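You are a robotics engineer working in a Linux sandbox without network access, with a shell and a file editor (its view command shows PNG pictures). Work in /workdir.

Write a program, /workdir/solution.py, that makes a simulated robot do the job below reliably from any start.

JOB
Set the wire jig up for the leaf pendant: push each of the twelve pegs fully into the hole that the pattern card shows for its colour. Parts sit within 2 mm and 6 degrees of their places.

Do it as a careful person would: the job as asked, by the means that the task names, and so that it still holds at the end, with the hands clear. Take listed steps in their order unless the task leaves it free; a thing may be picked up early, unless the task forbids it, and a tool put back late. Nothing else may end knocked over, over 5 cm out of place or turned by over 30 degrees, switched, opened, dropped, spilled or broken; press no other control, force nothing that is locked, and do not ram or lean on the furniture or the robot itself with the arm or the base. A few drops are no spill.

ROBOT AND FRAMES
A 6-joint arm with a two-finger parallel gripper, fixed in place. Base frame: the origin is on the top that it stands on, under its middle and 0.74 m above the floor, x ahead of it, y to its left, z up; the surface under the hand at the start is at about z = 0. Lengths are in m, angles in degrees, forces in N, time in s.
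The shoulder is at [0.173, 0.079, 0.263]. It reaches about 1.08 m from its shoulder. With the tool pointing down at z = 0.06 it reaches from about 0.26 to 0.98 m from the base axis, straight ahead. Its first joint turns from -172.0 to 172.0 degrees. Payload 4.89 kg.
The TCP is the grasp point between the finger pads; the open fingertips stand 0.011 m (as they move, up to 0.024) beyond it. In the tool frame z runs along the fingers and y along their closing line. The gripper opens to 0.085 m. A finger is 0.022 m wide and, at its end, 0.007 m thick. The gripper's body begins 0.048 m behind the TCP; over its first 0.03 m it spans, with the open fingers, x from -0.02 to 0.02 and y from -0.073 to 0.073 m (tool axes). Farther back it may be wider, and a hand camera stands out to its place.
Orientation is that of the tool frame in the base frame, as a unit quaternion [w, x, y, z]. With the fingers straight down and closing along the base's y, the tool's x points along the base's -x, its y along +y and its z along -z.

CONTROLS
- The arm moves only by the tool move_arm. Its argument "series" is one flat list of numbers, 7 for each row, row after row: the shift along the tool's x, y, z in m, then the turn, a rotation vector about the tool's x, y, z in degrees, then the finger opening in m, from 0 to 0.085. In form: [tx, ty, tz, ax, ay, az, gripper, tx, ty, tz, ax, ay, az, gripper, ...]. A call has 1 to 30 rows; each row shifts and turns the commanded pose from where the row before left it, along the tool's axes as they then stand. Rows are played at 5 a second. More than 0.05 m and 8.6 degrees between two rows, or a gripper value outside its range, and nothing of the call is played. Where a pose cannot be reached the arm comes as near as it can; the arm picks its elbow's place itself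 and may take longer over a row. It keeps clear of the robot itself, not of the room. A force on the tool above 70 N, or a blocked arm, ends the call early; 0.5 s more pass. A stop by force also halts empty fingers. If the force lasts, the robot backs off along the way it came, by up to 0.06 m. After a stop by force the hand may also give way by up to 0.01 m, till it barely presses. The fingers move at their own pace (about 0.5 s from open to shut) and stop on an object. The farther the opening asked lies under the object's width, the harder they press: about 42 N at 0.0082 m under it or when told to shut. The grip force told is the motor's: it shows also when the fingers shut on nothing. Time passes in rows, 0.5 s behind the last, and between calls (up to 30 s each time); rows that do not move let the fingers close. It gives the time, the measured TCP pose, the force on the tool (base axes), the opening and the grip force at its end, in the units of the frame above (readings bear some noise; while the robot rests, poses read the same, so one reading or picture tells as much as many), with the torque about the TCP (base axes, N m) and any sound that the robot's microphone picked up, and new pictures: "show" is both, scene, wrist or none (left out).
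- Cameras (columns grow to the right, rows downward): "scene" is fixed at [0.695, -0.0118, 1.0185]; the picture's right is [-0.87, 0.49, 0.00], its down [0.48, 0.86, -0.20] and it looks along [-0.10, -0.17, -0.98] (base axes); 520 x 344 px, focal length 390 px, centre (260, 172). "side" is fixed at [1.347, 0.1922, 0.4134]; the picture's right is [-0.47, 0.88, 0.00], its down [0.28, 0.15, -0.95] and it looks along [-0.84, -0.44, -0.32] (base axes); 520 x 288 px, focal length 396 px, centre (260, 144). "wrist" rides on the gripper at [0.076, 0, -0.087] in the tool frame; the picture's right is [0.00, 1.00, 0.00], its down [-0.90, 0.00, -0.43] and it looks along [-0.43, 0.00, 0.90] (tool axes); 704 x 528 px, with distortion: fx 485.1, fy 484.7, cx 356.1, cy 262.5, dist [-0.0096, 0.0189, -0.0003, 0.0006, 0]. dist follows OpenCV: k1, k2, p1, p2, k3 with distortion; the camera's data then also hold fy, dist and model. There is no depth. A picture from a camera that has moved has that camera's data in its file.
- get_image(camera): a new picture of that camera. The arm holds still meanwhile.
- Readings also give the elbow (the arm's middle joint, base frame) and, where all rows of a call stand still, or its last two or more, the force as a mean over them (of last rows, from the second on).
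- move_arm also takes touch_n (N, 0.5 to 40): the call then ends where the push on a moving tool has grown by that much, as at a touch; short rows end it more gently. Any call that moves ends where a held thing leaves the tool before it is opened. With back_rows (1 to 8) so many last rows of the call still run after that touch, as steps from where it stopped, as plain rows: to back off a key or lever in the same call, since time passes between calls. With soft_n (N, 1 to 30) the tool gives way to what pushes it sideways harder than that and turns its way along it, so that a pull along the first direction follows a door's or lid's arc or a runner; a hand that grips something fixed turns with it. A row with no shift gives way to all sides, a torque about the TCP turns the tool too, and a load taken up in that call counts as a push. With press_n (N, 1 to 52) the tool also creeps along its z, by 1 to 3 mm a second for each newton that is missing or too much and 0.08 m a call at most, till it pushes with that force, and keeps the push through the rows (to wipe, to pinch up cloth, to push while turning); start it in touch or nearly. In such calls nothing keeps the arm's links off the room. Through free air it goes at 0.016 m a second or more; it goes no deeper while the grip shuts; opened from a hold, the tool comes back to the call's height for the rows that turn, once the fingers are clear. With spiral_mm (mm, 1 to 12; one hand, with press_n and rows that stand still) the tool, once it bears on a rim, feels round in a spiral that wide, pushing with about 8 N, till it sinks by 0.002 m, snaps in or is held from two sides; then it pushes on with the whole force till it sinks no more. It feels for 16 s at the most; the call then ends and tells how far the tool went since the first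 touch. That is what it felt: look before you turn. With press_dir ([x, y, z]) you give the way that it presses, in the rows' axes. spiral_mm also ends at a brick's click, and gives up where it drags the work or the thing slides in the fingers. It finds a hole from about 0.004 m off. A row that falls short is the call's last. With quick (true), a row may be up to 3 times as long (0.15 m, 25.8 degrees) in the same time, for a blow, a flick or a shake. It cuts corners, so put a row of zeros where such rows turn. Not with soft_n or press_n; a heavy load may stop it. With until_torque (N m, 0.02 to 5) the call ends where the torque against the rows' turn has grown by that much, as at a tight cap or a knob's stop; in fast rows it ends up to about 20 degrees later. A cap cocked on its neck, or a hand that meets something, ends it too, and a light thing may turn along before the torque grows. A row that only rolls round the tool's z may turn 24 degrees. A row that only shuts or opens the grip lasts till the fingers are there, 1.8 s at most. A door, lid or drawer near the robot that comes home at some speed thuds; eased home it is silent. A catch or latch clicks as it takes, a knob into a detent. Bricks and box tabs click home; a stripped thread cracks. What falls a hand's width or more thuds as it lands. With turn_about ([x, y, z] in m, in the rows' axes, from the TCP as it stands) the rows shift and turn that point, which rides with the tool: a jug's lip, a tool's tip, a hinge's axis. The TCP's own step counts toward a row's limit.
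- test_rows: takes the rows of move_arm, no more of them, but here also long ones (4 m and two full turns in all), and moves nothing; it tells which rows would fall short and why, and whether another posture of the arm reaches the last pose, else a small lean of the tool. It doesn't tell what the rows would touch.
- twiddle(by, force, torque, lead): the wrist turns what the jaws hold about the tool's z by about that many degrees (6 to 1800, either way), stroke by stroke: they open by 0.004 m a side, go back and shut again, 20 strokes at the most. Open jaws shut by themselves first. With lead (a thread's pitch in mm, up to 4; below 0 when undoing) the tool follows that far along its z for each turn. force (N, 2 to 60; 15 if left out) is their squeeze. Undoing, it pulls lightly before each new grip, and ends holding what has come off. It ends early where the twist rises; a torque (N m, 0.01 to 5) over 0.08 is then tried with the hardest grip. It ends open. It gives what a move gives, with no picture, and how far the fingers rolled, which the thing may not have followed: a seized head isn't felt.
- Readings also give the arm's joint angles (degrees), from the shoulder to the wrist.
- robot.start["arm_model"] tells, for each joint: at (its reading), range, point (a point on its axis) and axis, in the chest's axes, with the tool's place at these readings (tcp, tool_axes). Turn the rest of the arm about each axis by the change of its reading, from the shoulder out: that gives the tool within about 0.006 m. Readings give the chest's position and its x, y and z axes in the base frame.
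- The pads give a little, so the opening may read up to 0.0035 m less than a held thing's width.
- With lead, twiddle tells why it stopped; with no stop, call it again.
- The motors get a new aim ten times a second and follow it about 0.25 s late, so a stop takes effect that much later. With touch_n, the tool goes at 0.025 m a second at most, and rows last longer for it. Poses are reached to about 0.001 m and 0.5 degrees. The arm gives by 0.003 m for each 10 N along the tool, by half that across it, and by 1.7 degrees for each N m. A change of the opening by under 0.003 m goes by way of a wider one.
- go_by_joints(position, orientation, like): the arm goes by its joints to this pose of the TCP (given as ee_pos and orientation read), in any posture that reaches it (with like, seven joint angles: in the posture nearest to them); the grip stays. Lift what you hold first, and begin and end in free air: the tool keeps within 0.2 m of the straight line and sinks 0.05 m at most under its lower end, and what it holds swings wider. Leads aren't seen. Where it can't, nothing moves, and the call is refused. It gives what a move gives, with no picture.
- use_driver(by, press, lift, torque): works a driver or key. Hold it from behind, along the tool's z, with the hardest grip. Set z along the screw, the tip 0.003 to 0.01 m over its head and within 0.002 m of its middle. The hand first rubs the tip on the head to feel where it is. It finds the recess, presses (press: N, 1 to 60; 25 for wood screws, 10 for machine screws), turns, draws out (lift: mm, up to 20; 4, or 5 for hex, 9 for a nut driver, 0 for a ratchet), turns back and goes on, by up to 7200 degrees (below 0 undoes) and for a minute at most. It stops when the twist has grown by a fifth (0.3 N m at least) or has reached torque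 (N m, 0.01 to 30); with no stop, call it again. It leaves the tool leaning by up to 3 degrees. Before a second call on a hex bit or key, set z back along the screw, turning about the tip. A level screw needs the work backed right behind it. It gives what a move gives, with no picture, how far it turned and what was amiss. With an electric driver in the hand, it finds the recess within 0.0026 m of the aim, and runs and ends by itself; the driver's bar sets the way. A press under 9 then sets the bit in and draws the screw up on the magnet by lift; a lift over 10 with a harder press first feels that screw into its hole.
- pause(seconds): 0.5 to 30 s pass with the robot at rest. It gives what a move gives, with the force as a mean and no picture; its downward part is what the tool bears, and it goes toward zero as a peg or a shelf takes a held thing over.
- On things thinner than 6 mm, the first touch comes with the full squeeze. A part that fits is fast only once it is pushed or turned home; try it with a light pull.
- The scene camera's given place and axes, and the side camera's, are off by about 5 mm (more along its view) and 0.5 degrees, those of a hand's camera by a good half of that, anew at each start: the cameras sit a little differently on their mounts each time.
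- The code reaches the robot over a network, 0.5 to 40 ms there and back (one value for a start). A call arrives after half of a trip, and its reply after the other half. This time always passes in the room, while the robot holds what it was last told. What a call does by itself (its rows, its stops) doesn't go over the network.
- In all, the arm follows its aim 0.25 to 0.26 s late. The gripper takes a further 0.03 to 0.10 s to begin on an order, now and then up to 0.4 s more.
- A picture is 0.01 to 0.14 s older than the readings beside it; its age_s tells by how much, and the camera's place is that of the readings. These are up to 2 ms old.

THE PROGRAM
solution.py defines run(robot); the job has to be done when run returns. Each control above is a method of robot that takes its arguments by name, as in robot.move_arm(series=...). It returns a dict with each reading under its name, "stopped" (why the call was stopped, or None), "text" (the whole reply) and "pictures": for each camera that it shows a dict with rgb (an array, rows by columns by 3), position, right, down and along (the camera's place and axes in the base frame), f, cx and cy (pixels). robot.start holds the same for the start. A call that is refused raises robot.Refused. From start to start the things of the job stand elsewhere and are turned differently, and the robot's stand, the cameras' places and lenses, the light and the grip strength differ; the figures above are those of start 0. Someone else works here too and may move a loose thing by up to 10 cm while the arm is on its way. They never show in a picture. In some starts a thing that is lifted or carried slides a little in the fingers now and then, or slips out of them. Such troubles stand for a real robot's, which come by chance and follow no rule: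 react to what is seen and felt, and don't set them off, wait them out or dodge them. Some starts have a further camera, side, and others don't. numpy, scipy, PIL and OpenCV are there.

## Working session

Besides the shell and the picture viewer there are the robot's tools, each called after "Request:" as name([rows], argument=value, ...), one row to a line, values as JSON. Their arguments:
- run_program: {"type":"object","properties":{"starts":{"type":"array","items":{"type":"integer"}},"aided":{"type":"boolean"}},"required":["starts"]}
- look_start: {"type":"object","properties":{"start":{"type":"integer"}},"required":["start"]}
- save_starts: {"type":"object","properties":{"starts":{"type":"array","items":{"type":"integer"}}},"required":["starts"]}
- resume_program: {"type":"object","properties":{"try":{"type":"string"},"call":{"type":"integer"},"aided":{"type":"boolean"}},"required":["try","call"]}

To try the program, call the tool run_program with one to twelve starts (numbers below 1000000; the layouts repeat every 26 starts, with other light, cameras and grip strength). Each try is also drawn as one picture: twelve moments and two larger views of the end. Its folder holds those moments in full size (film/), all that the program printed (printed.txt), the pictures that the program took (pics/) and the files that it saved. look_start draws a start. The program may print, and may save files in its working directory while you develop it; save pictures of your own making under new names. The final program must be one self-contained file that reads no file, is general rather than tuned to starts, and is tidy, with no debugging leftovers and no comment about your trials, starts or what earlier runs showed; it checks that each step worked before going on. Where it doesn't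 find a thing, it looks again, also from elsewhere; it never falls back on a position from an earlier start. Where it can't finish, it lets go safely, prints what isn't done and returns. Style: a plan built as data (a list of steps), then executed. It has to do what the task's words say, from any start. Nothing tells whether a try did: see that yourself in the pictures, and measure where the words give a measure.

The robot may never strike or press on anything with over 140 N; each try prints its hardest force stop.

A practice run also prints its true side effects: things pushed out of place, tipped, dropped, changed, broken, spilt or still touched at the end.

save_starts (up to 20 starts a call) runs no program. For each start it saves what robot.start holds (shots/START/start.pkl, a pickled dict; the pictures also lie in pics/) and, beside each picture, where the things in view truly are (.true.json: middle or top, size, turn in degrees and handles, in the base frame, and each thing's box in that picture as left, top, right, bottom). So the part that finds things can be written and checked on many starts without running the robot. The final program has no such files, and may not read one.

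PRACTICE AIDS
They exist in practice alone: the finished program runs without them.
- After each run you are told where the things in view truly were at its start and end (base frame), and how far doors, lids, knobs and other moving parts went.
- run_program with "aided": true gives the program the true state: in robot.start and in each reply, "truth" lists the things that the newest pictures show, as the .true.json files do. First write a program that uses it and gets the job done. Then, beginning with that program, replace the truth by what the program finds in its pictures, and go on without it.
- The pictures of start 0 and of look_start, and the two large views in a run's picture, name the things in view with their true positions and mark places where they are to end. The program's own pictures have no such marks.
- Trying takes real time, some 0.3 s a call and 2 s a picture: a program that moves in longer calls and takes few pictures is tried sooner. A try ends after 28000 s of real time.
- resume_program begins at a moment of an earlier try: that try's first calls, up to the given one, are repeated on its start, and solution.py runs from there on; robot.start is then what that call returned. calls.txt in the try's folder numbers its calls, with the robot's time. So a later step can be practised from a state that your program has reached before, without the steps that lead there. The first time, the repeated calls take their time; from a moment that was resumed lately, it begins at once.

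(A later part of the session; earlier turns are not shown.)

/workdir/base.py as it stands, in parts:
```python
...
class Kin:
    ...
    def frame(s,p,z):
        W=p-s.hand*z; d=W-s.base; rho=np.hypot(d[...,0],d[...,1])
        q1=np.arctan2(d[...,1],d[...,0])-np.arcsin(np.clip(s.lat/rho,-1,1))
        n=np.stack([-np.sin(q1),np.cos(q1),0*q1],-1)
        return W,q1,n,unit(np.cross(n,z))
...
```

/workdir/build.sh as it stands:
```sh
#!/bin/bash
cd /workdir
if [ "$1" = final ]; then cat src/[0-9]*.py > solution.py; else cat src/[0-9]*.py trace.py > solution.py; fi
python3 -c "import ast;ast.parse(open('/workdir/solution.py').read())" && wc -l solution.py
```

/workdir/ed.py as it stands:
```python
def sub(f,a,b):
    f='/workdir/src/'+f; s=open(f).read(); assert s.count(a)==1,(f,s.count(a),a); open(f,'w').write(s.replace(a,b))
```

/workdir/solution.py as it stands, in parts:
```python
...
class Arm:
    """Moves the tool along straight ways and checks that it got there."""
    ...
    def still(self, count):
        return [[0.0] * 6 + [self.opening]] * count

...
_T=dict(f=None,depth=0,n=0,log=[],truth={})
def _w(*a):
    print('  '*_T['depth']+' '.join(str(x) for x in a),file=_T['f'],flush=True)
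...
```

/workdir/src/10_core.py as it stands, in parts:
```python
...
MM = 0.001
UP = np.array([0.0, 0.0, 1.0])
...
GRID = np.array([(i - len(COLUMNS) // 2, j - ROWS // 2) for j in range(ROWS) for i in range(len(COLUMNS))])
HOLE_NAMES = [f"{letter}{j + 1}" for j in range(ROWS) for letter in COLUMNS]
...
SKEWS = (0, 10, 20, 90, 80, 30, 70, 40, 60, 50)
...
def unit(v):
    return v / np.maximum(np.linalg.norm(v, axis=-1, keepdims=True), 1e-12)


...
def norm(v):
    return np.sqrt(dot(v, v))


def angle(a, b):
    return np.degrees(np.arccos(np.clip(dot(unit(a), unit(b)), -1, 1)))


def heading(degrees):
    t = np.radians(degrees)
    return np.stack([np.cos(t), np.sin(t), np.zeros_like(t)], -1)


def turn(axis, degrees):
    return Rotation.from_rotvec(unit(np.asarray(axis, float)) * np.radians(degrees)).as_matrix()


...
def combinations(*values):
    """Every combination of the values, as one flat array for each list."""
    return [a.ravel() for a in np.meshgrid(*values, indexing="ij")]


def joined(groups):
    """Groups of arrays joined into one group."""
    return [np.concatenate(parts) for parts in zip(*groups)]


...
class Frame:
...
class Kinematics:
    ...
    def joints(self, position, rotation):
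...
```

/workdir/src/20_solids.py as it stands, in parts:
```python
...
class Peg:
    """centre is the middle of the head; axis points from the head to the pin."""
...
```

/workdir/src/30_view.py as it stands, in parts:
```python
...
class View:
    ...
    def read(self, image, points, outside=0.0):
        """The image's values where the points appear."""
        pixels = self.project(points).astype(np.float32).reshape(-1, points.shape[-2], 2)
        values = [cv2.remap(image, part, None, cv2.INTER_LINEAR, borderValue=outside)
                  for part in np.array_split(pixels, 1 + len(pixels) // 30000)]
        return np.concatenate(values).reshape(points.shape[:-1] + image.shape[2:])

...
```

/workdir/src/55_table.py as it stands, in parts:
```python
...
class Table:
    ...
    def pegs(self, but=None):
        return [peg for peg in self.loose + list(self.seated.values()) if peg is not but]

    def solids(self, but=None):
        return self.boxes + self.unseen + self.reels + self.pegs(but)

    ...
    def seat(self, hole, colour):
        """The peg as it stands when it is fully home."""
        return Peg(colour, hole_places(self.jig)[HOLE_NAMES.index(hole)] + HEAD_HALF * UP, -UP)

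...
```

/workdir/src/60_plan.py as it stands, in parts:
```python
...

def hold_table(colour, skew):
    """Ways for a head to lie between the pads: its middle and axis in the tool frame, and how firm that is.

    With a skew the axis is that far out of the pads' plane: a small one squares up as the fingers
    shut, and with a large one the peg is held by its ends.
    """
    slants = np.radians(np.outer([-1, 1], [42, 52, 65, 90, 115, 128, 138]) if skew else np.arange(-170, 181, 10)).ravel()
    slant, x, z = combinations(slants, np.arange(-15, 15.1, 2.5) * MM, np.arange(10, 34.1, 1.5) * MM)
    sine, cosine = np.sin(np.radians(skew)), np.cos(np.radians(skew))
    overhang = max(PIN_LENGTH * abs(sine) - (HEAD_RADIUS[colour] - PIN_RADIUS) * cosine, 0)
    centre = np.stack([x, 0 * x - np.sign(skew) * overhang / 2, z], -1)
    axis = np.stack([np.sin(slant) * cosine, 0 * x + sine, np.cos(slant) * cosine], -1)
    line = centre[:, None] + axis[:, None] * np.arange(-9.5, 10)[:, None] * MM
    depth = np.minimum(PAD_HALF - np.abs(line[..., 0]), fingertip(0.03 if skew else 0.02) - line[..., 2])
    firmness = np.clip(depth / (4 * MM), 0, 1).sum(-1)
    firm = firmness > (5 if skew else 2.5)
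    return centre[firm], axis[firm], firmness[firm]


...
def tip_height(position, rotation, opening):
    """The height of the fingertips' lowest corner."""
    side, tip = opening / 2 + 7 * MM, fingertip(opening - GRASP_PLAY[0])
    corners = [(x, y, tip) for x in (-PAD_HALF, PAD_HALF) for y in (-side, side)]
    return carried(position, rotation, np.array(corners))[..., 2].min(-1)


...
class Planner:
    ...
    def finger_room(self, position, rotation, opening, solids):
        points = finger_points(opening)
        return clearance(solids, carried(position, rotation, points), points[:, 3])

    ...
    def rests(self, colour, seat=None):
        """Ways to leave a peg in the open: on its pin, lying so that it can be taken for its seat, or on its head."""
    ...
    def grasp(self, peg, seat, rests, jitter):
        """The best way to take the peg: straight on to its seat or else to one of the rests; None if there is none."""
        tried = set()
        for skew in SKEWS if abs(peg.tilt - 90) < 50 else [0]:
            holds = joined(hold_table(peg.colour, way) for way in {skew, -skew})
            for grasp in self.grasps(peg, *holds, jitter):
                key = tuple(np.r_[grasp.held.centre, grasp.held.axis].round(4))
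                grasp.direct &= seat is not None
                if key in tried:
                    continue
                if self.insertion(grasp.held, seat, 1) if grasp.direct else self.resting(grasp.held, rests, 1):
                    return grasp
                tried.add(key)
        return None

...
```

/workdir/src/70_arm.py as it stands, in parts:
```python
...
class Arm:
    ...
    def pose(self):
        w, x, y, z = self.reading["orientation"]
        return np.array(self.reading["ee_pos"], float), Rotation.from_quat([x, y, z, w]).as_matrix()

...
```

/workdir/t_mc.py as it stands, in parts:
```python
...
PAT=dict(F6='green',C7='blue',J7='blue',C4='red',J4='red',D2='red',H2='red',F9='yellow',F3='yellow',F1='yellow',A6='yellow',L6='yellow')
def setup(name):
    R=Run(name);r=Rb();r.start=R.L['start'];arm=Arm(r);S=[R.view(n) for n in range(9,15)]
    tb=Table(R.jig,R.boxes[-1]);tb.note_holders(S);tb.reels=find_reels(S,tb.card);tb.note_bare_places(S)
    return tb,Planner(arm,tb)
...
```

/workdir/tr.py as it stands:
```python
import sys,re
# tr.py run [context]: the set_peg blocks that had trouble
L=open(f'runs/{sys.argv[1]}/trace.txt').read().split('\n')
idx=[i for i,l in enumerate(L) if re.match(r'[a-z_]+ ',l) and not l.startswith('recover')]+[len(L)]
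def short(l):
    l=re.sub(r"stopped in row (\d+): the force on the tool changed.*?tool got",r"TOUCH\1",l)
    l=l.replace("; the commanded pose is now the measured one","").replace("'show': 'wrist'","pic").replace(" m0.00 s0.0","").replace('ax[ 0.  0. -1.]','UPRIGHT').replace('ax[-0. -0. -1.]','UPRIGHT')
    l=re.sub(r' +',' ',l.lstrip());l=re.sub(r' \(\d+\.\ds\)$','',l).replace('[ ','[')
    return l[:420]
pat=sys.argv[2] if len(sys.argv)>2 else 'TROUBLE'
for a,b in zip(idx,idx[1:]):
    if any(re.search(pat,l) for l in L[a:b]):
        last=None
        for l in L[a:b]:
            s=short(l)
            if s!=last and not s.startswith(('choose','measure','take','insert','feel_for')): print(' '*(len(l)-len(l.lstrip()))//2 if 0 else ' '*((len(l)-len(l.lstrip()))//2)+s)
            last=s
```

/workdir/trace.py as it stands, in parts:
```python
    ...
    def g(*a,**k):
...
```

```bash
cd /workdir && python3 - <<'E'
from ed import sub
sub('60_plan.py','''def hold_table(colour, skew):
    """Ways for a head to lie between the pads: its middle and axis in the tool frame, and how firm that is.

    With a skew the axis is that far out of the pads' plane: a small one squares up as the fingers
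    shut, and with a large one the peg is held by its ends.
    """
    slants = np.radians(np.outer([-1, 1], [42, 52, 65, 90, 115, 128, 138]) if skew else np.arange(-170, 181, 10)).ravel()
    slant, x, z = combinations(slants, np.arange(-15, 15.1, 2.5) * MM, np.arange(10, 34.1, 1.5) * MM)
''','''def hold_table(colour, skew, thorough):
    """Ways for a head to lie between the pads: its middle and axis in the tool frame, and how firm that is.

    With a skew the axis is that far out of the pads' plane: a small one squares up as the fingers
    shut, and with a large one the peg is held by its ends. A thorough table is finer and has weaker holds.
    """
    skewed = np.arange(45, 136, 7.5) if thorough else np.array([65, 90, 115])
    slants, step = np.r_[-skewed, skewed] if skew else np.arange(-170, 181, 10), 0.5 if thorough else 1
    slant, x, z = combinations(np.radians(slants), np.arange(-15, 15.1, 2.5 * step), np.arange(10, 34.1, 1.5 * step))
    x, z = x * MM, z * MM
''')
sub('60_plan.py','''    firm = firmness > (5 if skew else 2.5)
''','''    firm = firmness > (5 if skew and not thorough else 2.5)
''')
sub('60_plan.py','''        for skew in SKEWS if abs(peg.tilt - 90) < 50 else [0]:
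            holds = joined(hold_table(peg.colour, way) for way in {skew, -skew})
''','''        for thorough, skew in itertools.product((False, True), SKEWS if abs(peg.tilt - 90) < 50 else [0]):
            holds = joined(hold_table(peg.colour, way, thorough) for way in {skew, -skew})
''')
E
cat > t_far.py <<'E'
exec(open('t_mc.py').read().split("if __name__")[0])
rng=np.random.default_rng(1)
for name in('018_start55','011_start3'):
  tb,pl=setup(name);k=pl.kinematics;H=[h.frame.origin.copy() for h in tb.holders];print(H)
  for i in range(5):
    for h,o in zip(tb.holders,H): h.frame.origin=o+rng.normal(size=3)*[1,1,0]*MM
    p=Peg('yellow',np.array([362.6,-964.2,6])*MM+rng.normal(size=3)*[.6,.6,0]*MM,heading(np.array(40.5+rng.normal()*1.5)));tb.loose=[p];seat=tb.seat('L6','yellow')
    t0=time.time();g=pl.grasp(p,seat,pl.rests('yellow',seat),0)
    if not g: print('NONE',time.time()-t0);continue
    f=Frame(*g.pose);print(round(time.time()-t0,1),g.held.centre*1000,g.held.axis,'skew',np.degrees(np.arcsin((p.axis@f.axes)[1])).round(),'lean',angle(f.axes[:,2],-UP).round(),'open',round(g.opening*1000),'low',tip_height(*g.pose,g.opening).round(4),'room',pl.finger_room(*g.pose,g.opening,tb.solids(p)).round(4),k.joints(*g.pose).round())
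E
python3 t_far.py
```

```text
[array([ 0.159, -0.57 ,  0.011]), array([ 0.435, -0.884,  0.011])]
1.3 [-13.75    1.234  16.   ] [-0.793 -0.    -0.609] skew -30.0 lean 38.0 open 32 low 0.0012 room 0.0035 [ -76.   89.   16.  138.  110. -152.]
1.3 [-13.75    1.234  16.   ] [-0.793 -0.    -0.609] skew -30.0 lean 38.0 open 32 low 0.0012 room 0.004 [ -75.   90.   14.  136.  110. -151.]
1.3 [-13.75    1.234  16.   ] [-0.793 -0.    -0.609] skew -30.0 lean 38.0 open 32 low 0.0012 room 0.0032 [ -76.   90.   15.  137.  110. -152.]
1.7 [-12.5     1.234  16.75 ] [-0.793 -0.    -0.609] skew -30.0 lean 38.0 open 36 low 0.0012 room 0.0045 [ -75.   90.   15.  137.  110. -152.]
0.5 [-8.75   0.237 20.5  ] [-0.707 -0.    -0.707] skew -20.0 lean 45.0 open 25 low 0.0017 room 0.0021 [ -73.   93.   12.  140.  120. -145.]
[array([ 0.159, -0.57 ,  0.011]), array([ 0.435, -0.883,  0.011])]
1.3 [-12.5     1.234  16.75 ] [-0.793 -0.    -0.609] skew -30.0 lean 38.0 open 32 low 0.0011 room 0.0042 [ -75.   90.   15.  137.  110. -151.]
1.3 [-13.75    1.234  16.   ] [-0.793 -0.    -0.609] skew -30.0 lean 38.0 open 32 low 0.0012 room 0.0041 [ -76.   89.   16.  138.  110. -152.]
1.5 [-12.5     1.234  16.75 ] [-0.793 -0.    -0.609] skew -30.0 lean 38.0 open 36 low 0.0012 room 0.0049 [ -75.   90.   14.  136.  110. -151.]
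1.5 [-12.5     1.234  16.75 ] [-0.793 -0.    -0.609] skew -30.0 lean 38.0 open 32 low 0.0011 room 0.0038 [ -76.   89.   17.  138.  109. -153.]
0.5 [-6.25   0.237 22.75 ] [-0.707 -0.    -0.707] skew -20.0 lean 45.0 open 25 low 0.0015 room 0.0018 [ -73.   92.   13.  140.  121. -143.]
```

```bash
cd /workdir && ./build.sh; for s in 56 61 69; do echo "== $s"; python3 tr.py 018_start$s | cut -c1-200 | grep -B7 -A1 TROUBLE | grep -v note_pegs; done
```

```text
1736 solution.py
== 56
  #200 t473 rows18 {pic, 'touch_n': 5} [482.3 20.1 37. ] w25.1 F [-0.2, -0.2, 0.0] 
  refit = <yellow [483.4 20.4 21. ] UPRIGHT m0.08 s1.0>
  #201 t474 rows3 {pic, 'touch_n': 5} [483.4 21.3 38.6] w25.1 F [0.1, 0.0, 0.0] 
  refit = <yellow [483.4 20.3 21. ] UPRIGHT m0.11 s1.0>
  #202 t475 rows3 {pic, 'touch_n': 5} [483.1 20.2 39.4] w25.1 F [-0.5, -0.2, 0.1] 
  #203 t477 rows2 [483.2 20.3 39.4] w11.8 F [-0.5, 0.1, -0.6] 
  #204 t478 rows4 [482.2 20.9 98. ] w0.3 F [0.5, -0.3, -0.8] 
  TROUBLE the yellow peg slipped out of the fingers
recover 
== 61
  refit = <yellow [336.5 -521.1 6. ] ax[0.5 0.86 0. ] m0.06 s1.0>
  #204 t433 rows3 {pic, 'touch_n': 5} [329.8 -533.2 26.4] w25.3 F [0.1, -0.1, -0.1] 
  #205 t434 rows2 [329.7 -533.3 27.3] w12.3 F [0.7, 0.2, 2.8] 
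  #206 t435 rows4 [331. -532. 85.5] w12.3 F [0.0, -0.1, 0.6] 
   #207 t440 rows18 [133.5 -525.8 94.6] w12.3 F [-0.4, 1.0, 1.3] 
   #208 t442 rows8 {pic, 'touch_n': 4} [134.3 -526.5 68.2] w0.0 F [0.3, -0.1, -0.3] stopped in row 8: the held thing left the tool TRUTH-held [48.3 62.3 -15.7] tool [60.8 21.1 -48.1] tilt 90 vs 0
   #209 t443 rows3 {pic} [134.3 -526.3 74.3] w0.0 F [1.6, -0.1, -0.2] TRUTH-held [49.5 63.4 -21.6] tool [66.3 21.9 -45.5] tilt 90 vs 0
   TROUBLE the yellow peg slipped out of the fingers
recover 
== 69
  refit = <blue [238.3 -457. 21. ] UPRIGHT m0.43 s1.0>
  #106 t240 rows3 {pic, 'touch_n': 5} [238.4 -456.1 38.8] w35.3 F [-0.3, 1.0, 0.1] 
  refit = <blue [238.3 -457. 21. ] UPRIGHT m0.44 s1.0>
  #107 t242 rows3 {pic, 'touch_n': 5} [238.3 -457. 38.6] w35.3 F [0.4, 0.4, 0.5] 
  #108 t243 rows2 [238.3 -457. 38.5] w21.6 F [0.3, 0.1, 0.5] 
  #109 t244 rows4 [238.9 -457.6 99.3] w21.6 F [0.0, 0.5, -0.5] 
   #110 t247 rows10 [279.6 -718. 94.9] w0.0 F [-0.9, 0.7, -0.2] 
   TROUBLE the blue peg slipped out of the fingers
recover 
```

Request:
run_program(starts=[55,81,107,133], aided=true)

```text
start 55: the program ran to its end; ended at 496 s after 238 calls; force stops 0; side effects: none; picture: runs/019_start55/film.png
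truly, at the start (base frame, m): green jig peg middle [0.407, -0.654, 0.016], turned 148.0 degrees; blue jig peg middle [0.025, -0.535, 0.016], turned 144.0 degrees; blue jig peg middle [0.48, -0.715, 0.016], turned 123.0 degrees; red jig peg middle [0.327, -0.933, 0.016], turned 5.0 degrees; red jig peg middle [0.127, -0.462, 0.016], turned 119.0 degrees; red jig peg middle [0.228, -0.502, 0.008], turned -53.0 degrees; red jig peg middle [0.327, -0.568, 0.016], turned 90.0 degrees; yellow jig peg middle [0.483, -0.79, 0.016], turned 136.0 degrees; yellow jig peg middle [0.367, -0.961, 0.006], turned -49.0 degrees; yellow jig peg middle [0.114, -0.699, 0.016], turned 33.0 degrees; yellow jig peg middle [0.231, -0.479, 0.016], turned -7.0 degrees; yellow jig peg middle [0.223, -0.858, 0.016], turned 92.0 degrees
truly, at the end (base frame, m): green jig peg middle [0.254, -0.743, 0.032], turned 134.0 degrees; blue jig peg middle [0.277, -0.788, 0.032], turned -141.0 degrees; blue jig peg middle [0.209, -0.72, 0.032], turned 130.0 degrees; red jig peg middle [0.31, -0.755, 0.032], turned 5.0 degrees; red jig peg middle [0.322, -0.72, 0.032], turned 164.0 degrees; red jig peg middle [0.276, -0.675, 0.032], turned 112.0 degrees; red jig peg middle [0.242, -0.687, 0.032], turned 83.0 degrees; yellow jig peg middle [0.288, -0.709, 0.032], turned 121.0 degrees; yellow jig peg middle [0.197, -0.687, 0.032], turned 60.0 degrees; yellow jig peg middle [0.31, -0.686, 0.032], turned 40.0 degrees; yellow jig peg middle [0.31, -0.8, 0.032], turned -59.0 degrees; yellow jig peg middle [0.22, -0.777, 0.032], turned 92.0 degrees; peg holder middle [0.159, -0.57, 0.011], turned 124.0 degrees; peg holder middle [0.435, -0.883, 0.011], turned 131.0 degrees; pattern card middle [0.091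, -0.907, 0.133], turned 135.0 degrees
All 12 pegs are home.

start 81: the program ran to its end; ended at 503 s after 237 calls; force stops 0; side effects: none; picture: runs/019_start81/film.png
truly, at the start (base frame, m): green jig peg middle [0.407, -0.654, 0.016], turned 148.0 degrees; blue jig peg middle [0.026, -0.535, 0.016], turned 144.0 degrees; blue jig peg middle [0.48, -0.715, 0.016], turned 123.0 degrees; red jig peg middle [0.328, -0.933, 0.016], turned 5.0 degrees; red jig peg middle [0.127, -0.462, 0.016], turned 120.0 degrees; red jig peg middle [0.228, -0.502, 0.008], turned -53.0 degrees; red jig peg middle [0.328, -0.568, 0.016], turned 90.0 degrees; yellow jig peg middle [0.483, -0.79, 0.016], turned 136.0 degrees; yellow jig peg middle [0.367, -0.961, 0.006], turned -49.0 degrees; yellow jig peg middle [0.114, -0.699, 0.016], turned 33.0 degrees; yellow jig peg middle [0.231, -0.479, 0.016], turned -7.0 degrees; yellow jig peg middle [0.223, -0.858, 0.016], turned 92.0 degrees; blue wire reel middle [-0.007, -0.445, 0.015], turned 135.0 degrees; red wire reel middle [0.057, -0.382, 0.015], turned 175.0 degrees; green wire reel middle [-0.071, -0.509, 0.015], turned 155.0 degrees; felt washer middle [-0.071, -0.375, 0.004], turned -45.0 degrees
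truly, at the end (base frame, m): green jig peg middle [0.254, -0.743, 0.032], turned 133.0 degrees; blue jig peg middle [0.277, -0.789, 0.032], turned -141.0 degrees; blue jig peg middle [0.209, -0.721, 0.032], turned 63.0 degrees; red jig peg middle [0.243, -0.686, 0.032], turned -3.0 degrees; red jig peg middle [0.322, -0.72, 0.032], turned 164.0 degrees; red jig peg middle [0.277, -0.675, 0.032], turned 91.0 degrees; red jig peg middle [0.311, -0.754, 0.032], turned 82.0 degrees; yellow jig peg middle [0.288, -0.709, 0.032], turned 121.0 degrees; yellow jig peg middle [0.198, -0.687, 0.032], turned 39.0 degrees; yellow jig peg middle [0.311, -0.686, 0.032], turned -102.0 degrees; yellow jig peg middle [0.311, -0.8, 0.032], turned -29.0 degrees; yellow jig peg middle [0.221, -0.777, 0.032], turned 92.0 degrees; peg holder middle [0.159, -0.57, 0.011], turned 124.0 degrees; peg holder middle [0.435, -0.883, 0.011], turned 131.0 degrees; pattern card middle [0.091, -0.907, 0.133], turned 135.0 degrees
set peg L6 yellow: the yellow peg has moved
All 12 pegs are home.

start 107: the program ran to its end; ended at 509 s after 242 calls; force stops 0; side effects: none; picture: runs/019_start107/film.png
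truly, at the start (base frame, m): green jig peg middle [0.407, -0.654, 0.016], turned 148.0 degrees; blue jig peg middle [0.025, -0.535, 0.016], turned 144.0 degrees; blue jig peg middle [0.48, -0.715, 0.016], turned 123.0 degrees; red jig peg middle [0.327, -0.933, 0.016], turned 5.0 degrees; red jig peg middle [0.127, -0.462, 0.016], turned 119.0 degrees; red jig peg middle [0.228, -0.502, 0.008], turned -53.0 degrees; red jig peg middle [0.327, -0.568, 0.016], turned 90.0 degrees; yellow jig peg middle [0.483, -0.79, 0.016], turned 136.0 degrees; yellow jig peg middle [0.367, -0.961, 0.006], turned -49.0 degrees; yellow jig peg middle [0.114, -0.699, 0.016], turned 33.0 degrees; yellow jig peg middle [0.231, -0.479, 0.016], turned -7.0 degrees; yellow jig peg middle [0.223, -0.858, 0.016], turned 92.0 degrees; red wire reel middle [0.057, -0.382, 0.015], turned 175.0 degrees; peg holder middle [0.159, -0.57, 0.011], turned 124.0 degrees; blue wire reel middle [-0.007, -0.445, 0.015], turned 135.0 degrees; felt washer middle [-0.011, -0.315, 0.004], turned -45.0 degrees
truly, at the end (base frame, m): green jig peg middle [0.254, -0.743, 0.032], turned 133.0 degrees; blue jig peg middle [0.209, -0.721, 0.032], turned 159.0 degrees; blue jig peg middle [0.277, -0.788, 0.032], turned 154.0 degrees; red jig peg middle [0.242, -0.687, 0.032], turned -3.0 degrees; red jig peg middle [0.322, -0.72, 0.032], turned 165.0 degrees; red jig peg middle [0.277, -0.675, 0.032], turned 127.0 degrees; red jig peg middle [0.31, -0.754, 0.032], turned 82.0 degrees; yellow jig peg middle [0.287, -0.709, 0.032], turned 121.0 degrees; yellow jig peg middle [0.198, -0.687, 0.032], turned 111.0 degrees; yellow jig peg middle [0.31, -0.687, 0.032], turned 25.0 degrees; yellow jig peg middle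 [0.22, -0.777, 0.032], turned -7.0 degrees; yellow jig peg middle [0.311, -0.8, 0.032], turned 123.0 degrees; peg holder middle [0.159, -0.57, 0.011], turned 124.0 degrees; peg holder middle [0.435, -0.883, 0.011], turned 131.0 degrees; pattern card middle [0.091, -0.907, 0.133], turned 135.0 degrees
All 12 pegs are home.

start 133: the program ran to its end; ended at 484 s after 227 calls; force stops 0; side effects: none; picture: runs/019_start133/film.png
truly, at the start (base frame, m): green jig peg middle [0.407, -0.654, 0.016], turned 148.0 degrees; blue jig peg middle [0.025, -0.535, 0.016], turned 144.0 degrees; blue jig peg middle [0.48, -0.715, 0.016], turned 123.0 degrees; red jig peg middle [0.327, -0.933, 0.016], turned 5.0 degrees; red jig peg middle [0.127, -0.462, 0.016], turned 119.0 degrees; red jig peg middle [0.228, -0.502, 0.008], turned -53.0 degrees; red jig peg middle [0.327, -0.568, 0.016], turned 90.0 degrees; yellow jig peg middle [0.483, -0.79, 0.016], turned 136.0 degrees; yellow jig peg middle [0.367, -0.961, 0.006], turned -49.0 degrees; peg holder middle [0.159, -0.57, 0.011], turned 124.0 degrees; red wire reel middle [0.057, -0.382, 0.015], turned 175.0 degrees
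truly, at the end (base frame, m): green jig peg middle [0.254, -0.743, 0.032], turned 174.0 degrees; blue jig peg middle [0.277, -0.789, 0.032], turned 115.0 degrees; blue jig peg middle [0.208, -0.721, 0.032], turned 108.0 degrees; red jig peg middle [0.31, -0.755, 0.032], turned 5.0 degrees; red jig peg middle [0.243, -0.687, 0.032], turned 134.0 degrees; red jig peg middle [0.322, -0.721, 0.032], turned 108.0 degrees; red jig peg middle [0.277, -0.675, 0.032], turned 105.0 degrees; yellow jig peg middle [0.31, -0.687, 0.032], turned 106.0 degrees; yellow jig peg middle [0.197, -0.687, 0.032], turned 78.0 degrees; yellow jig peg middle [0.22, -0.777, 0.032], turned 55.0 degrees; yellow jig peg middle [0.288, -0.709, 0.032], turned -23.0 degrees; yellow jig peg middle [0.31, -0.8, 0.032], turned 40.0 degrees; peg holder middle [0.159, -0.57, 0.011], turned 124.0 degrees; peg holder middle [0.435, -0.883, 0.011], turned 131.0 degrees; pattern card middle [0.091, -0.907, 0.133], turned 135.0 degrees
set peg F6 green: the green peg has moved
All 12 pegs are home.
```

```bash
cd /workdir && nproc && cat > t_reg.py <<'E'
exec(open('t_mc.py').read().split("if __name__")[0])
import re
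from multiprocessing import Pool
runs={}
for d in sorted(glob.glob('runs/01[0-3]_start*')): runs[int(d.split('start')[1])%26]=d.split('/')[1]
def one(lay):
    name=runs[lay];rng=np.random.default_rng(lay);out=[]
    tb,pl=setup(name);L=open(f'runs/{name}/trace.txt').read().split('\n');pegs=[];first=False
    for i,l in enumerate(L):
        if l.startswith('set_peg 0'): first=True
        if first and l.lstrip().startswith('take'):
            m=re.search(r'<(\w+) \[([^\]]*)\] ax\[([^\]]*)\]',l);first=False
            pegs.append(Peg(m[1],np.array(m[2].split(),float)*MM,unit(np.array(m[3].split(),float))))
    H=[h.frame.origin.copy() for h in tb.holders];used=[]
    order=sorted(PAT,key=lambda h:norm(GRID[HOLE_NAMES.index(h)]))
    for j,p in enumerate(pegs):
        hole=[h for h in order if PAT[h]==p.colour][-1];seat=tb.seat(hole,p.colour)
        tb.seated={h:tb.seat(h,PAT[h]) for h in order[:order.index(hole)]};res=[]
        for k in range(4):
            for h,o in zip(tb.holders,H): h.frame.origin=o+rng.normal(size=3)*[1,1,0]*MM*.7
            q=replace(p,centre=p.centre+rng.normal(size=3)*[.6,.6,0]*MM,axis=turn(UP,rng.normal()*1.5)@p.axis)
            tb.loose=[q]+pegs[j+1:]
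            g=pl.grasp(q,seat,pl.rests(p.colour,seat),0)
            res.append('NONE' if not g else ('D' if g.direct else 'i')+f"{angle(g.pose[1][:,2],-UP):.0f}/s{abs(np.degrees(np.arcsin(np.clip((q.axis@g.pose[1])[1],-1,1)))):.0f}")
        if any(not r.startswith('D') for r in res): out.append(f"{lay} {p.colour} {(p.centre*1000).round()} tilt {p.tilt:.0f} {res}")
    return len(pegs),out
with Pool(4) as P:
    for n,o in P.imap(one,sorted(runs)):
        if n!=12: print('n',n)
        for l in o: print(l,flush=True)
E
OMP_NUM_THREADS=1 OPENBLAS_NUM_THREADS=1 timeout 570 python3 t_reg.py
```

```text
2
n 0
n 0
n 0
n 0
n 0
n 0
n 0
n 0
n 0
n 0
n 0
n 0
n 0
n 0
n 0
n 0
n 0
n 0
n 0
n 0
n 0
n 0
n 0
n 0
n 0
n 0
```

```bash
cd /workdir && grep -m3 -n 'set_peg' runs/011_start3/trace.txt; sed -i "s/l.startswith('set_peg 0')/re.match(r'set_peg +0',l)/" t_reg.py; sed -i 's/Pool(4)/Pool(2)/' t_reg.py; OMP_NUM_THREADS=1 OPENBLAS_NUM_THREADS=1 timeout 570 python3 t_reg.py
```

```text
19:set_peg  0 F6 green
51:set_peg  0 F3 yellow
83:set_peg  0 C4 red
0 green [ 707. -393.   15.] tilt 90 ['i0/s0', 'i0/s0', 'i0/s0', 'i0/s0']
2 red [ 643. -399.    8.] tilt 90 ['i0/s0', 'i0/s0', 'i0/s0', 'i0/s0']
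3 red [ 232. -499.    8.] tilt 90 ['i0/s0', 'i0/s0', 'i10/s0', 'i0/s0']
3 yellow [ 362. -964.    6.] tilt 90 ['i38/s30', 'i38/s30', 'i38/s30', 'i38/s30']
4 green [920. 360.  15.] tilt 90 ['i18/s0', 'i18/s0', 'i18/s0', 'i18/s0']
4 red [570. 167.   8.] tilt 90 ['i0/s0', 'i0/s0', 'i0/s0', 'i0/s0']
4 red [747. 114.   8.] tilt 90 ['i0/s0', 'i0/s0', 'i0/s0', 'i0/s0']
4 blue [538. 200.  11.] tilt 90 ['i0/s0', 'i0/s0', 'i0/s0', 'i0/s0']
6 red [ 421. -411.    8.] tilt 90 ['i0/s0', 'i0/s0', 'i0/s0', 'i10/s0']
6 blue [ 423. -317.   11.] tilt 90 ['i0/s0', 'i0/s0', 'i0/s0', 'i0/s0']
7 red [ 193. -545.    8.] tilt 90 ['i0/s0', 'i0/s0', 'i0/s0', 'i0/s0']
8 blue [ 362. -676.   11.] tilt 90 ['i0/s90', 'i0/s90', 'i0/s90', 'i0/s90']
8 yellow [ 322. -645.    6.] tilt 90 ['i0/s90', 'i0/s90', 'i0/s90', 'i0/s90']
9 red [  27. -543.    8.] tilt 90 ['i40/s80', 'i40/s80', 'i40/s80', 'i40/s80']
9 yellow [ 133. -692.    6.] tilt 90 ['i0/s0', 'i0/s0', 'i0/s0', 'i0/s0']
10 green [ 779. -333.   15.] tilt 90 ['i0/s0', 'i0/s0', 'i0/s0', 'i0/s0']
11 red [ 278. -411.   21.] tilt 0 ['NONE', 'NONE', 'NONE', 'NONE']
11 red [  70. -458.    8.] tilt 90 ['i10/s0', 'i10/s0', 'i10/s0', 'i10/s0']
12 blue [ 503. -239.   10.] tilt 180 ['i40/s0', 'i40/s0', 'i40/s0', 'i40/s0']
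13 yellow [ 290. -762.    6.] tilt 90 ['i0/s0', 'i0/s0', 'i0/s0', 'i0/s0']
14 blue [ 315. -266.   10.] tilt 180 ['i40/s0', 'i40/s0', 'i40/s0', 'i40/s0']
15 red [124. 452.   8.] tilt 90 ['i0/s0', 'i0/s0', 'i0/s0', 'i0/s0']
15 yellow [366. 533.   6.] tilt 90 ['i0/s0', 'i0/s0', 'i0/s0', 'i0/s0']
22 red [ 152. -702.    8.] tilt 90 ['i0/s0', 'i0/s0', 'i0/s0', 'i0/s0']
n 11
25 blue [ 661. -416.   14.] tilt 64 ['i6/s0', 'i6/s0', 'i6/s0', 'i6/s0']
```

```bash
cd /workdir && grep -n 'take.*red \[ *27[0-9]' runs/012_start11/trace.txt runs/015_start37/trace.txt | cut -c1-260; cat runs/012_start11/printed.txt
```

```text
runs/012_start11/trace.txt:93:  take  <red [ 277.6 -411.    21. ] ax[ 0.  0. -1.] m0.09 s2.0> <grasp lean 0 open 29 direct True at [ 277.6 -411.    38.5] <red [ 0.   0.  17.5] ax[0. 0. 1.] m0.00 s0.0>>
runs/012_start11/trace.txt:233:  take  <red [ 277.9 -411.1   21. ] ax[ 0.  0. -1.] m0.21 s2.0> <grasp lean 0 open 29 direct True at [ 277.9 -411.1   38.5] <red [ 0.   0.  17.5] ax[0. 0. 1.] m0.00 s0.0>>
runs/012_start11/trace.txt:258:  take  <red [ 277.6 -411.    21. ] ax[ 0.  0. -1.] m0.04 s2.0> <grasp lean 0 open 29 direct True at [ 278.8 -408.8   38.5] <red [-2.5 -0.  17.5] ax[0. 0. 1.] m0.00 s0.0>>
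runs/012_start11/trace.txt:521:  take  <red [ 277.9 -411.1   21. ] ax[ 0.  0. -1.] m0.19 s1.9> <grasp lean 0 open 29 direct True at [ 282.2 -408.6   38.5] <red [ 5.   0.  17.5] ax[0. 0. 1.] m0.00 s0.0>>
runs/015_start37/trace.txt:98:  take  <red [ 277.4 -411.1   21. ] ax[ 0.  0. -1.] m0.10 s2.0> <grasp lean 0 open 29 direct True at [ 281.7 -408.6   38.5] <red [-5.  -0.  17.5] ax[0. 0. 1.] m0.00 s0.0>>
set peg C4 red: the fingers met something beside the red peg
set peg H2 red: the fingers met something beside the red peg
set peg H2 red: the fingers met something beside the red peg
All 12 pegs are home.
```

```bash
cd /workdir && cat > stress.py <<'E'

# ---- dev only: let go of pegs on the way
_S=dict(left=5,rng=np.random.default_rng())
_play=Arm.play
def _play2(self,rows,**o):
    j=_T['job']
    if j.held and _S['left'] and len(rows)>=5 and set(o)<={'show'} and self.pose[0][2]>0.07 and len(j.table.seated)>=5 and _S['rng'].random()<0.6:
        _S['left']-=1;k=int(_S['rng'].integers(len(rows)//3,len(rows)));_w('STRESS drop at row',k,'of',len(rows))
        _play(self,[r if i<k else r[:6]+[self.width+0.012] for i,r in enumerate(rows)],**o)
        return _play(self,self.still(2),**o)
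    return _play(self,rows,**o)
Arm.play=_play2
E
./build.sh && cat stress.py >> solution.py
```

```text
1736 solution.py
```

Request:
run_program(starts=[70,71,72,73,75,76], aided=true)

```text
start 70: the program ran to its end; ended at 697 s after 309 calls; force stops 0; side effects: none; picture: runs/020_start70/film.png
truly, at the start (base frame, m): green jig peg middle [0.518, -0.7, 0.016], turned -148.0 degrees; blue jig peg middle [0.197, -0.371, 0.016], turned -177.0 degrees; blue jig peg middle [0.122, -0.672, 0.016], turned 76.0 degrees; red jig peg middle [0.34, -0.572, 0.016], turned 74.0 degrees; red jig peg middle [0.236, -0.768, 0.016], turned -34.0 degrees; red jig peg middle [0.31, -0.53, 0.016], turned -122.0 degrees; red jig peg middle [0.348, -0.901, 0.016], turned 82.0 degrees; yellow jig peg middle [0.45, -0.673, 0.016], turned 75.0 degrees; yellow jig peg middle [0.403, -0.604, 0.016], turned -50.0 degrees; yellow jig peg middle [0.105, -0.414, 0.016], turned 6.0 degrees; yellow jig peg middle [0.132, -0.62, 0.016], turned -35.0 degrees; yellow jig peg middle [0.299, -0.466, 0.016], turned -97.0 degrees; peg holder middle [0.148, -0.509, 0.011], turned 135.0 degrees; red wire reel middle [0.057, -0.311, 0.015], turned 175.0 degrees; blue wire reel middle [-0.007, -0.375, 0.015], turned 135.0 degrees; green wire reel middle [-0.071, -0.438, 0.015], turned 155.0 degrees
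truly, at the end (base frame, m): green jig peg middle [0.254, -0.672, 0.032], turned -171.0 degrees; blue jig peg middle [0.209, -0.65, 0.032], turned 176.0 degrees; blue jig peg middle [0.277, -0.718, 0.032], turned 132.0 degrees; red jig peg middle [0.242, -0.616, 0.032], turned 66.0 degrees; red jig peg middle [0.277, -0.605, 0.032], turned 71.0 degrees; red jig peg middle [0.31, -0.684, 0.032], turned -121.0 degrees; red jig peg middle [0.322, -0.65, 0.032], turned -142.0 degrees; yellow jig peg middle [0.287, -0.639, 0.032], turned 60.0 degrees; yellow jig peg middle [0.311, -0.616, 0.032], turned -80.0 degrees; yellow jig peg middle [0.22, -0.707, 0.032], turned 30.0 degrees; yellow jig peg middle [0.31, -0.729, 0.032], turned 40.0 degrees; yellow jig peg middle [0.197, -0.616, 0.032], turned 63.0 degrees; peg holder middle [0.148, -0.509, 0.011], turned 135.0 degrees; peg holder middle [0.372, -0.807, 0.011], turned 139.0 degrees; pattern card middle [0.111, -0.858, 0.133], turned 134.0 degrees
set peg C7 blue: the blue peg slipped out of the fingers
set peg C7 blue: the blue peg slipped out of the fingers
set peg J7 blue: the blue peg slipped out of the fingers
set peg J7 blue: the blue peg slipped out of the fingers
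set peg F1 yellow: the yellow peg slipped out of the fingers
All 12 pegs are home.

start 71: the program ran to its end; ended at 614 s after 282 calls; force stops 0; side effects: none; picture: runs/020_start71/film.png
truly, at the start (base frame, m): green jig peg middle [0.396, -0.543, 0.015], turned -48.0 degrees; blue jig peg middle [0.285, -0.404, 0.016], turned 126.0 degrees; blue jig peg middle [0.549, -0.857, 0.016], turned -75.0 degrees; red jig peg middle [0.48, -0.631, 0.016], turned 151.0 degrees; red jig peg middle [0.187, -0.398, 0.016], turned 98.0 degrees; red jig peg middle [0.154, -0.471, 0.016], turned -26.0 degrees; red jig peg middle [0.393, -0.846, 0.016], turned -11.0 degrees; yellow jig peg middle [0.556, -0.712, 0.016], turned 146.0 degrees; yellow jig peg middle [0.356, -0.479, 0.016], turned -142.0 degrees; yellow jig peg middle [0.111, -0.466, 0.016], turned -65.0 degrees; yellow jig peg middle [0.445, -0.59, 0.016], turned 5.0 degrees; yellow jig peg middle [0.148, -0.637, 0.016], turned 126.0 degrees; green wire reel middle [0.0, -0.438, 0.015], turned 155.0 degrees; blue wire reel middle [0.064, -0.375, 0.015], turned 135.0 degrees; felt washer middle [-0.06, -0.364, 0.004], turned -45.0 degrees; peg holder middle [0.219, -0.509, 0.011], turned 135.0 degrees
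truly, at the end (base frame, m): green jig peg middle [0.325, -0.672, 0.032], turned -9.0 degrees; blue jig peg middle [0.347, -0.718, 0.032], turned -81.0 degrees; blue jig peg middle [0.279, -0.65, 0.032], turned -83.0 degrees; red jig peg middle [0.381, -0.684, 0.032], turned 143.0 degrees; red jig peg middle [0.393, -0.65, 0.032], turned 143.0 degrees; red jig peg middle [0.313, -0.616, 0.032], turned -11.0 degrees; red jig peg middle [0.347, -0.604, 0.032], turned 9.0 degrees; yellow jig peg middle [0.291, -0.707, 0.032], turned 132.0 degrees; yellow jig peg middle [0.381, -0.616, 0.032], turned -67.0 degrees; yellow jig peg middle [0.381, -0.729, 0.032], turned -80.0 degrees; yellow jig peg middle [0.359, -0.638, 0.032], turned -2.0 degrees; yellow jig peg middle [0.268, -0.616, 0.032], turned 133.0 degrees; peg holder middle [0.219, -0.509, 0.011], turned 135.0 degrees; peg holder middle [0.495, -0.785, 0.011], turned 135.0 degrees; pattern card middle [0.21, -0.872, 0.133], turned 136.0 degrees
set peg H2 red: the red peg slipped out of the fingers
set peg H2 red: the red peg slipped out of the fingers
set peg C7 blue: the blue peg slipped out of the fingers
set peg C7 blue: another peg lies over the hole
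set peg C7 blue: the blue peg slipped out of the fingers
All 12 pegs are home.

start 72: the program ran to its end; ended at 730 s after 303 calls; force stops 0; side effects: none; picture: runs/020_start72/film.png
truly, at the start (base frame, m): green jig peg middle [0.19, -0.677, 0.016], turned -41.0 degrees; blue jig peg middle [0.435, -0.535, 0.016], turned -120.0 degrees; blue jig peg middle [0.504, -0.631, 0.016], turned -8.0 degrees; red jig peg middle [0.55, -0.77, 0.016], turned 158.0 degrees; red jig peg middle [0.078, -0.45, 0.016], turned 52.0 degrees; red jig peg middle [0.2, -0.329, 0.016], turned -11.0 degrees; red jig peg middle [0.358, -0.5, 0.016], turned 150.0 degrees; yellow jig peg middle [0.422, -0.891, 0.016], turned 83.0 degrees; yellow jig peg middle [0.38, -0.537, 0.016], turned 76.0 degrees; yellow jig peg middle [0.311, -0.44, 0.016], turned -132.0 degrees; yellow jig peg middle [0.164, -0.356, 0.016], turned -25.0 degrees; yellow jig peg middle [0.069, -0.487, 0.016], turned -156.0 degrees; green wire reel middle [-0.035, -0.403, 0.015], turned 155.0 degrees; pattern card middle [0.112, -0.786, 0.133], turned 136.0 degrees; blue wire reel middle [0.028, -0.339, 0.015], turned 135.0 degrees; felt washer middle [-0.095, -0.329, 0.004], turned -45.0 degrees
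truly, at the end (base frame, m): green jig peg middle [0.289, -0.637, 0.032], turned -33.0 degrees; blue jig peg middle [0.244, -0.614, 0.032], turned -82.0 degrees; blue jig peg middle [0.312, -0.682, 0.032], turned -33.0 degrees; red jig peg middle [0.357, -0.614, 0.032], turned -122.0 degrees; red jig peg middle [0.278, -0.58, 0.032], turned 75.0 degrees; red jig peg middle [0.312, -0.569, 0.032], turned -38.0 degrees; red jig peg middle [0.346, -0.648, 0.032], turned 142.0 degrees; yellow jig peg middle [0.255, -0.671, 0.032], turned 45.0 degrees; yellow jig peg middle [0.346, -0.693, 0.032], turned 69.0 degrees; yellow jig peg middle [0.323, -0.603, 0.032], turned -132.0 degrees; yellow jig peg middle [0.233, -0.58, 0.032], turned -17.0 degrees; yellow jig peg middle [0.346, -0.58, 0.032], turned -96.0 degrees; peg holder middle [0.184, -0.474, 0.011], turned 135.0 degrees; peg holder middle [0.46, -0.749, 0.011], turned 135.0 degrees; pattern card middle [0.112, -0.786, 0.133], turned 136.0 degrees
set peg H2 red: the red peg slipped out of the fingers
set peg C7 blue: the blue peg slipped out of the fingers
set peg C7 blue: the blue peg slipped out of the fingers
set peg J7 blue: the blue peg slipped out of the fingers
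set peg J7 blue: the blue peg slipped out of the fingers
set peg C7 blue: the blue peg has moved
All 12 pegs are home.

start 73: the program ran to its end; ended at 758 s after 336 calls; force stops 0; side effects: none; picture: runs/020_start73/film.png
truly, at the start (base frame, m): green jig peg middle [0.734, -0.15, 0.016], turned 40.0 degrees; blue jig peg middle [0.398, -0.13, 0.016], turned -60.0 degrees; blue jig peg middle [0.851, -0.257, 0.016], turned -128.0 degrees; red jig peg middle [0.537, -0.156, 0.008], turned 178.0 degrees; red jig peg middle [0.327, -0.165, 0.016], turned -76.0 degrees; red jig peg middle [0.279, -0.333, 0.016], turned 27.0 degrees; red jig peg middle [0.853, -0.16, 0.016], turned -85.0 degrees; yellow jig peg middle [0.506, -0.15, 0.016], turned -126.0 degrees; yellow jig peg middle [0.564, -0.388, 0.016], turned 54.0 degrees; yellow jig peg middle [0.257, -0.283, 0.016], turned -108.0 degrees; yellow jig peg middle [0.255, -0.251, 0.016], turned -91.0 degrees; yellow jig peg middle [0.269, -0.187, 0.016], turned -130.0 degrees; pattern card middle [0.561, -0.522, 0.133], turned -178.0 degrees; green wire reel middle [0.16, -0.36, 0.015], turned -160.0 degrees; peg holder middle [0.365, -0.255, 0.011], turned -180.0 degrees; blue wire reel middle [0.16, -0.27, 0.015], turned 180.0 degrees
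truly, at the end (base frame, m): green jig peg middle [0.555, -0.296, 0.032], turned 18.0 degrees; blue jig peg middle [0.507, -0.312, 0.032], turned -59.0 degrees; blue jig peg middle [0.603, -0.312, 0.032], turned -107.0 degrees; red jig peg middle [0.523, -0.232, 0.032], turned -48.0 degrees; red jig peg middle [0.603, -0.264, 0.032], turned -54.0 degrees; red jig peg middle [0.507, -0.264, 0.032], turned 57.0 degrees; red jig peg middle [0.587, -0.232, 0.032], turned -107.0 degrees; yellow jig peg middle [0.555, -0.216, 0.032], turned 174.0 degrees; yellow jig peg middle [0.635, -0.296, 0.032], turned 28.0 degrees; yellow jig peg middle [0.555, -0.344, 0.032], turned -70.0 degrees; yellow jig peg middle [0.555, -0.248, 0.032], turned -98.0 degrees; yellow jig peg middle [0.475, -0.296, 0.032], turned -1.0 degrees; peg holder middle [0.365, -0.255, 0.011], turned -180.0 degrees; peg holder middle [0.755, -0.255, 0.011], turned -180.0 degrees; pattern card middle [0.561, -0.522, 0.133], turned -178.0 degrees
set peg H2 red: the red peg slipped out of the fingers
set peg H2 red: the red peg slipped out of the fingers
set peg A6 yellow: the yellow peg slipped out of the fingers
set peg A6 yellow: the yellow peg slipped out of the fingers
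set peg H2 red: the red peg slipped out of the fingers
All 12 pegs are home.

start 75: the program ran to its end; ended at 860 s after 370 calls; force stops 0; side effects: none; picture: runs/020_start75/film.png
truly, at the start (base frame, m): green jig peg middle [0.888, -0.319, 0.016], turned -43.0 degrees; blue jig peg middle [0.394, -0.157, 0.016], turned -166.0 degrees; blue jig peg middle [0.922, -0.255, 0.016], turned 139.0 degrees; red jig peg middle [0.906, -0.115, 0.016], turned -19.0 degrees; red jig peg middle [0.357, -0.202, 0.016], turned 33.0 degrees; red jig peg middle [0.618, -0.088, 0.016], turned 117.0 degrees; red jig peg middle [0.618, -0.353, 0.016], turned -98.0 degrees; yellow jig peg middle [0.811, -0.103, 0.016], turned -74.0 degrees; yellow jig peg middle [0.844, -0.316, 0.016], turned 147.0 degrees; yellow jig peg middle [0.507, -0.097, 0.006], turned -173.0 degrees; yellow jig peg middle [0.352, -0.246, 0.016], turned 19.0 degrees; green wire reel middle [0.26, -0.31, 0.015], turned -160.0 degrees; felt washer middle [0.165, -0.3, 0.004], turned 0.0 degrees; blue wire reel middle [0.26, -0.22, 0.015], turned 180.0 degrees; felt washer middle [0.165, -0.215, 0.004], turned 0.0 degrees; leaflet middle [-0.03, -0.474, 0.133], turned 180.0 degrees
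truly, at the end (base frame, m): green jig peg middle [0.655, -0.246, 0.032], turned -50.0 degrees; blue jig peg middle [0.607, -0.262, 0.032], turned -150.0 degrees; blue jig peg middle [0.703, -0.262, 0.032], turned 102.0 degrees; red jig peg middle [0.607, -0.214, 0.032], turned -34.0 degrees; red jig peg middle [0.623, -0.182, 0.032], turned -92.0 degrees; red jig peg middle [0.703, -0.214, 0.032], turned 110.0 degrees; red jig peg middle [0.687, -0.182, 0.032], turned -98.0 degrees; yellow jig peg middle [0.735, -0.246, 0.032], turned -149.0 degrees; yellow jig peg middle [0.655, -0.198, 0.032], turned 147.0 degrees; yellow jig peg middle [0.575, -0.246, 0.032], turned -41.0 degrees; yellow jig peg middle [0.655, -0.166, 0.032], turned -80.0 degrees; yellow jig peg middle [0.655, -0.294, 0.032], turned 139.0 degrees; peg holder middle [0.476, -0.195, 0.011], turned 178.0 degrees; peg holder middle [0.855, -0.205, 0.011], turned -180.0 degrees; pattern card middle [0.66, -0.474, 0.133], turned -180.0 degrees
set peg C4 red: the red peg has moved
set peg H2 red: the red peg slipped out of the fingers
set peg J7 blue: the blue peg slipped out of the fingers
set peg F1 yellow: the yellow peg slipped out of the fingers
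set peg F9 yellow: the yellow peg slipped out of the fingers
set peg F9 yellow: the yellow peg slipped out of the fingers
set peg A6 yellow: the yellow peg slipped out of the fingers
set peg A6 yellow: the yellow peg has moved
All 12 pegs are home.

start 76: the program ran to its end; ended at 803 s after 348 calls; force stops 0; side effects: none; picture: runs/020_start76/film.png
truly, at the start (base frame, m): green jig peg middle [0.584, -0.753, 0.016], turned -60.0 degrees; blue jig peg middle [0.445, -0.617, 0.016], turned 166.0 degrees; blue jig peg middle [0.27, -0.742, 0.016], turned -126.0 degrees; red jig peg middle [0.472, -0.57, 0.016], turned -168.0 degrees; red jig peg middle [0.205, -0.551, 0.016], turned -113.0 degrees; red jig peg middle [0.055, -0.441, 0.016], turned -137.0 degrees; red jig peg middle [0.407, -0.503, 0.016], turned 42.0 degrees; yellow jig peg middle [0.562, -0.696, 0.016], turned 72.0 degrees; yellow jig peg middle [0.338, -0.433, 0.016], turned 76.0 degrees; yellow jig peg middle [0.351, -0.795, 0.016], turned -103.0 degrees; yellow jig peg middle [0.113, -0.585, 0.016], turned -84.0 degrees; yellow jig peg middle [0.403, -0.543, 0.016], turned 115.0 degrees; peg holder middle [0.184, -0.474, 0.011], turned 135.0 degrees; pattern card middle [0.153, -0.813, 0.133], turned 137.0 degrees; blue wire reel middle [0.028, -0.339, 0.015], turned 135.0 degrees; peg holder middle [0.46, -0.749, 0.011], turned 135.0 degrees
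truly, at the end (base frame, m): green jig peg middle [0.29, -0.637, 0.032], turned -76.0 degrees; blue jig peg middle [0.312, -0.682, 0.032], turned -164.0 degrees; blue jig peg middle [0.244, -0.614, 0.032], turned -170.0 degrees; red jig peg middle [0.346, -0.649, 0.032], turned 176.0 degrees; red jig peg middle [0.357, -0.614, 0.032], turned -120.0 degrees; red jig peg middle [0.312, -0.569, 0.032], turned -71.0 degrees; red jig peg middle [0.278, -0.58, 0.032], turned 28.0 degrees; yellow jig peg middle [0.324, -0.603, 0.032], turned 72.0 degrees; yellow jig peg middle [0.346, -0.58, 0.032], turned 122.0 degrees; yellow jig peg middle [0.255, -0.671, 0.032], turned 121.0 degrees; yellow jig peg middle [0.346, -0.694, 0.032], turned -122.0 degrees; yellow jig peg middle [0.232, -0.58, 0.032], turned 57.0 degrees; peg holder middle [0.184, -0.474, 0.011], turned 135.0 degrees; peg holder middle [0.46, -0.749, 0.011], turned 135.0 degrees; pattern card middle [0.153, -0.813, 0.133], turned 137.0 degrees
set peg D2 red: the red peg has moved
set peg H2 red: the red peg slipped out of the fingers
set peg H2 red: the red peg slipped out of the fingers
set peg F9 yellow: the yellow peg slipped out of the fingers
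set peg L6 yellow: the yellow peg slipped out of the fingers
set peg L6 yellow: the yellow peg has moved
All 12 pegs are home.
```

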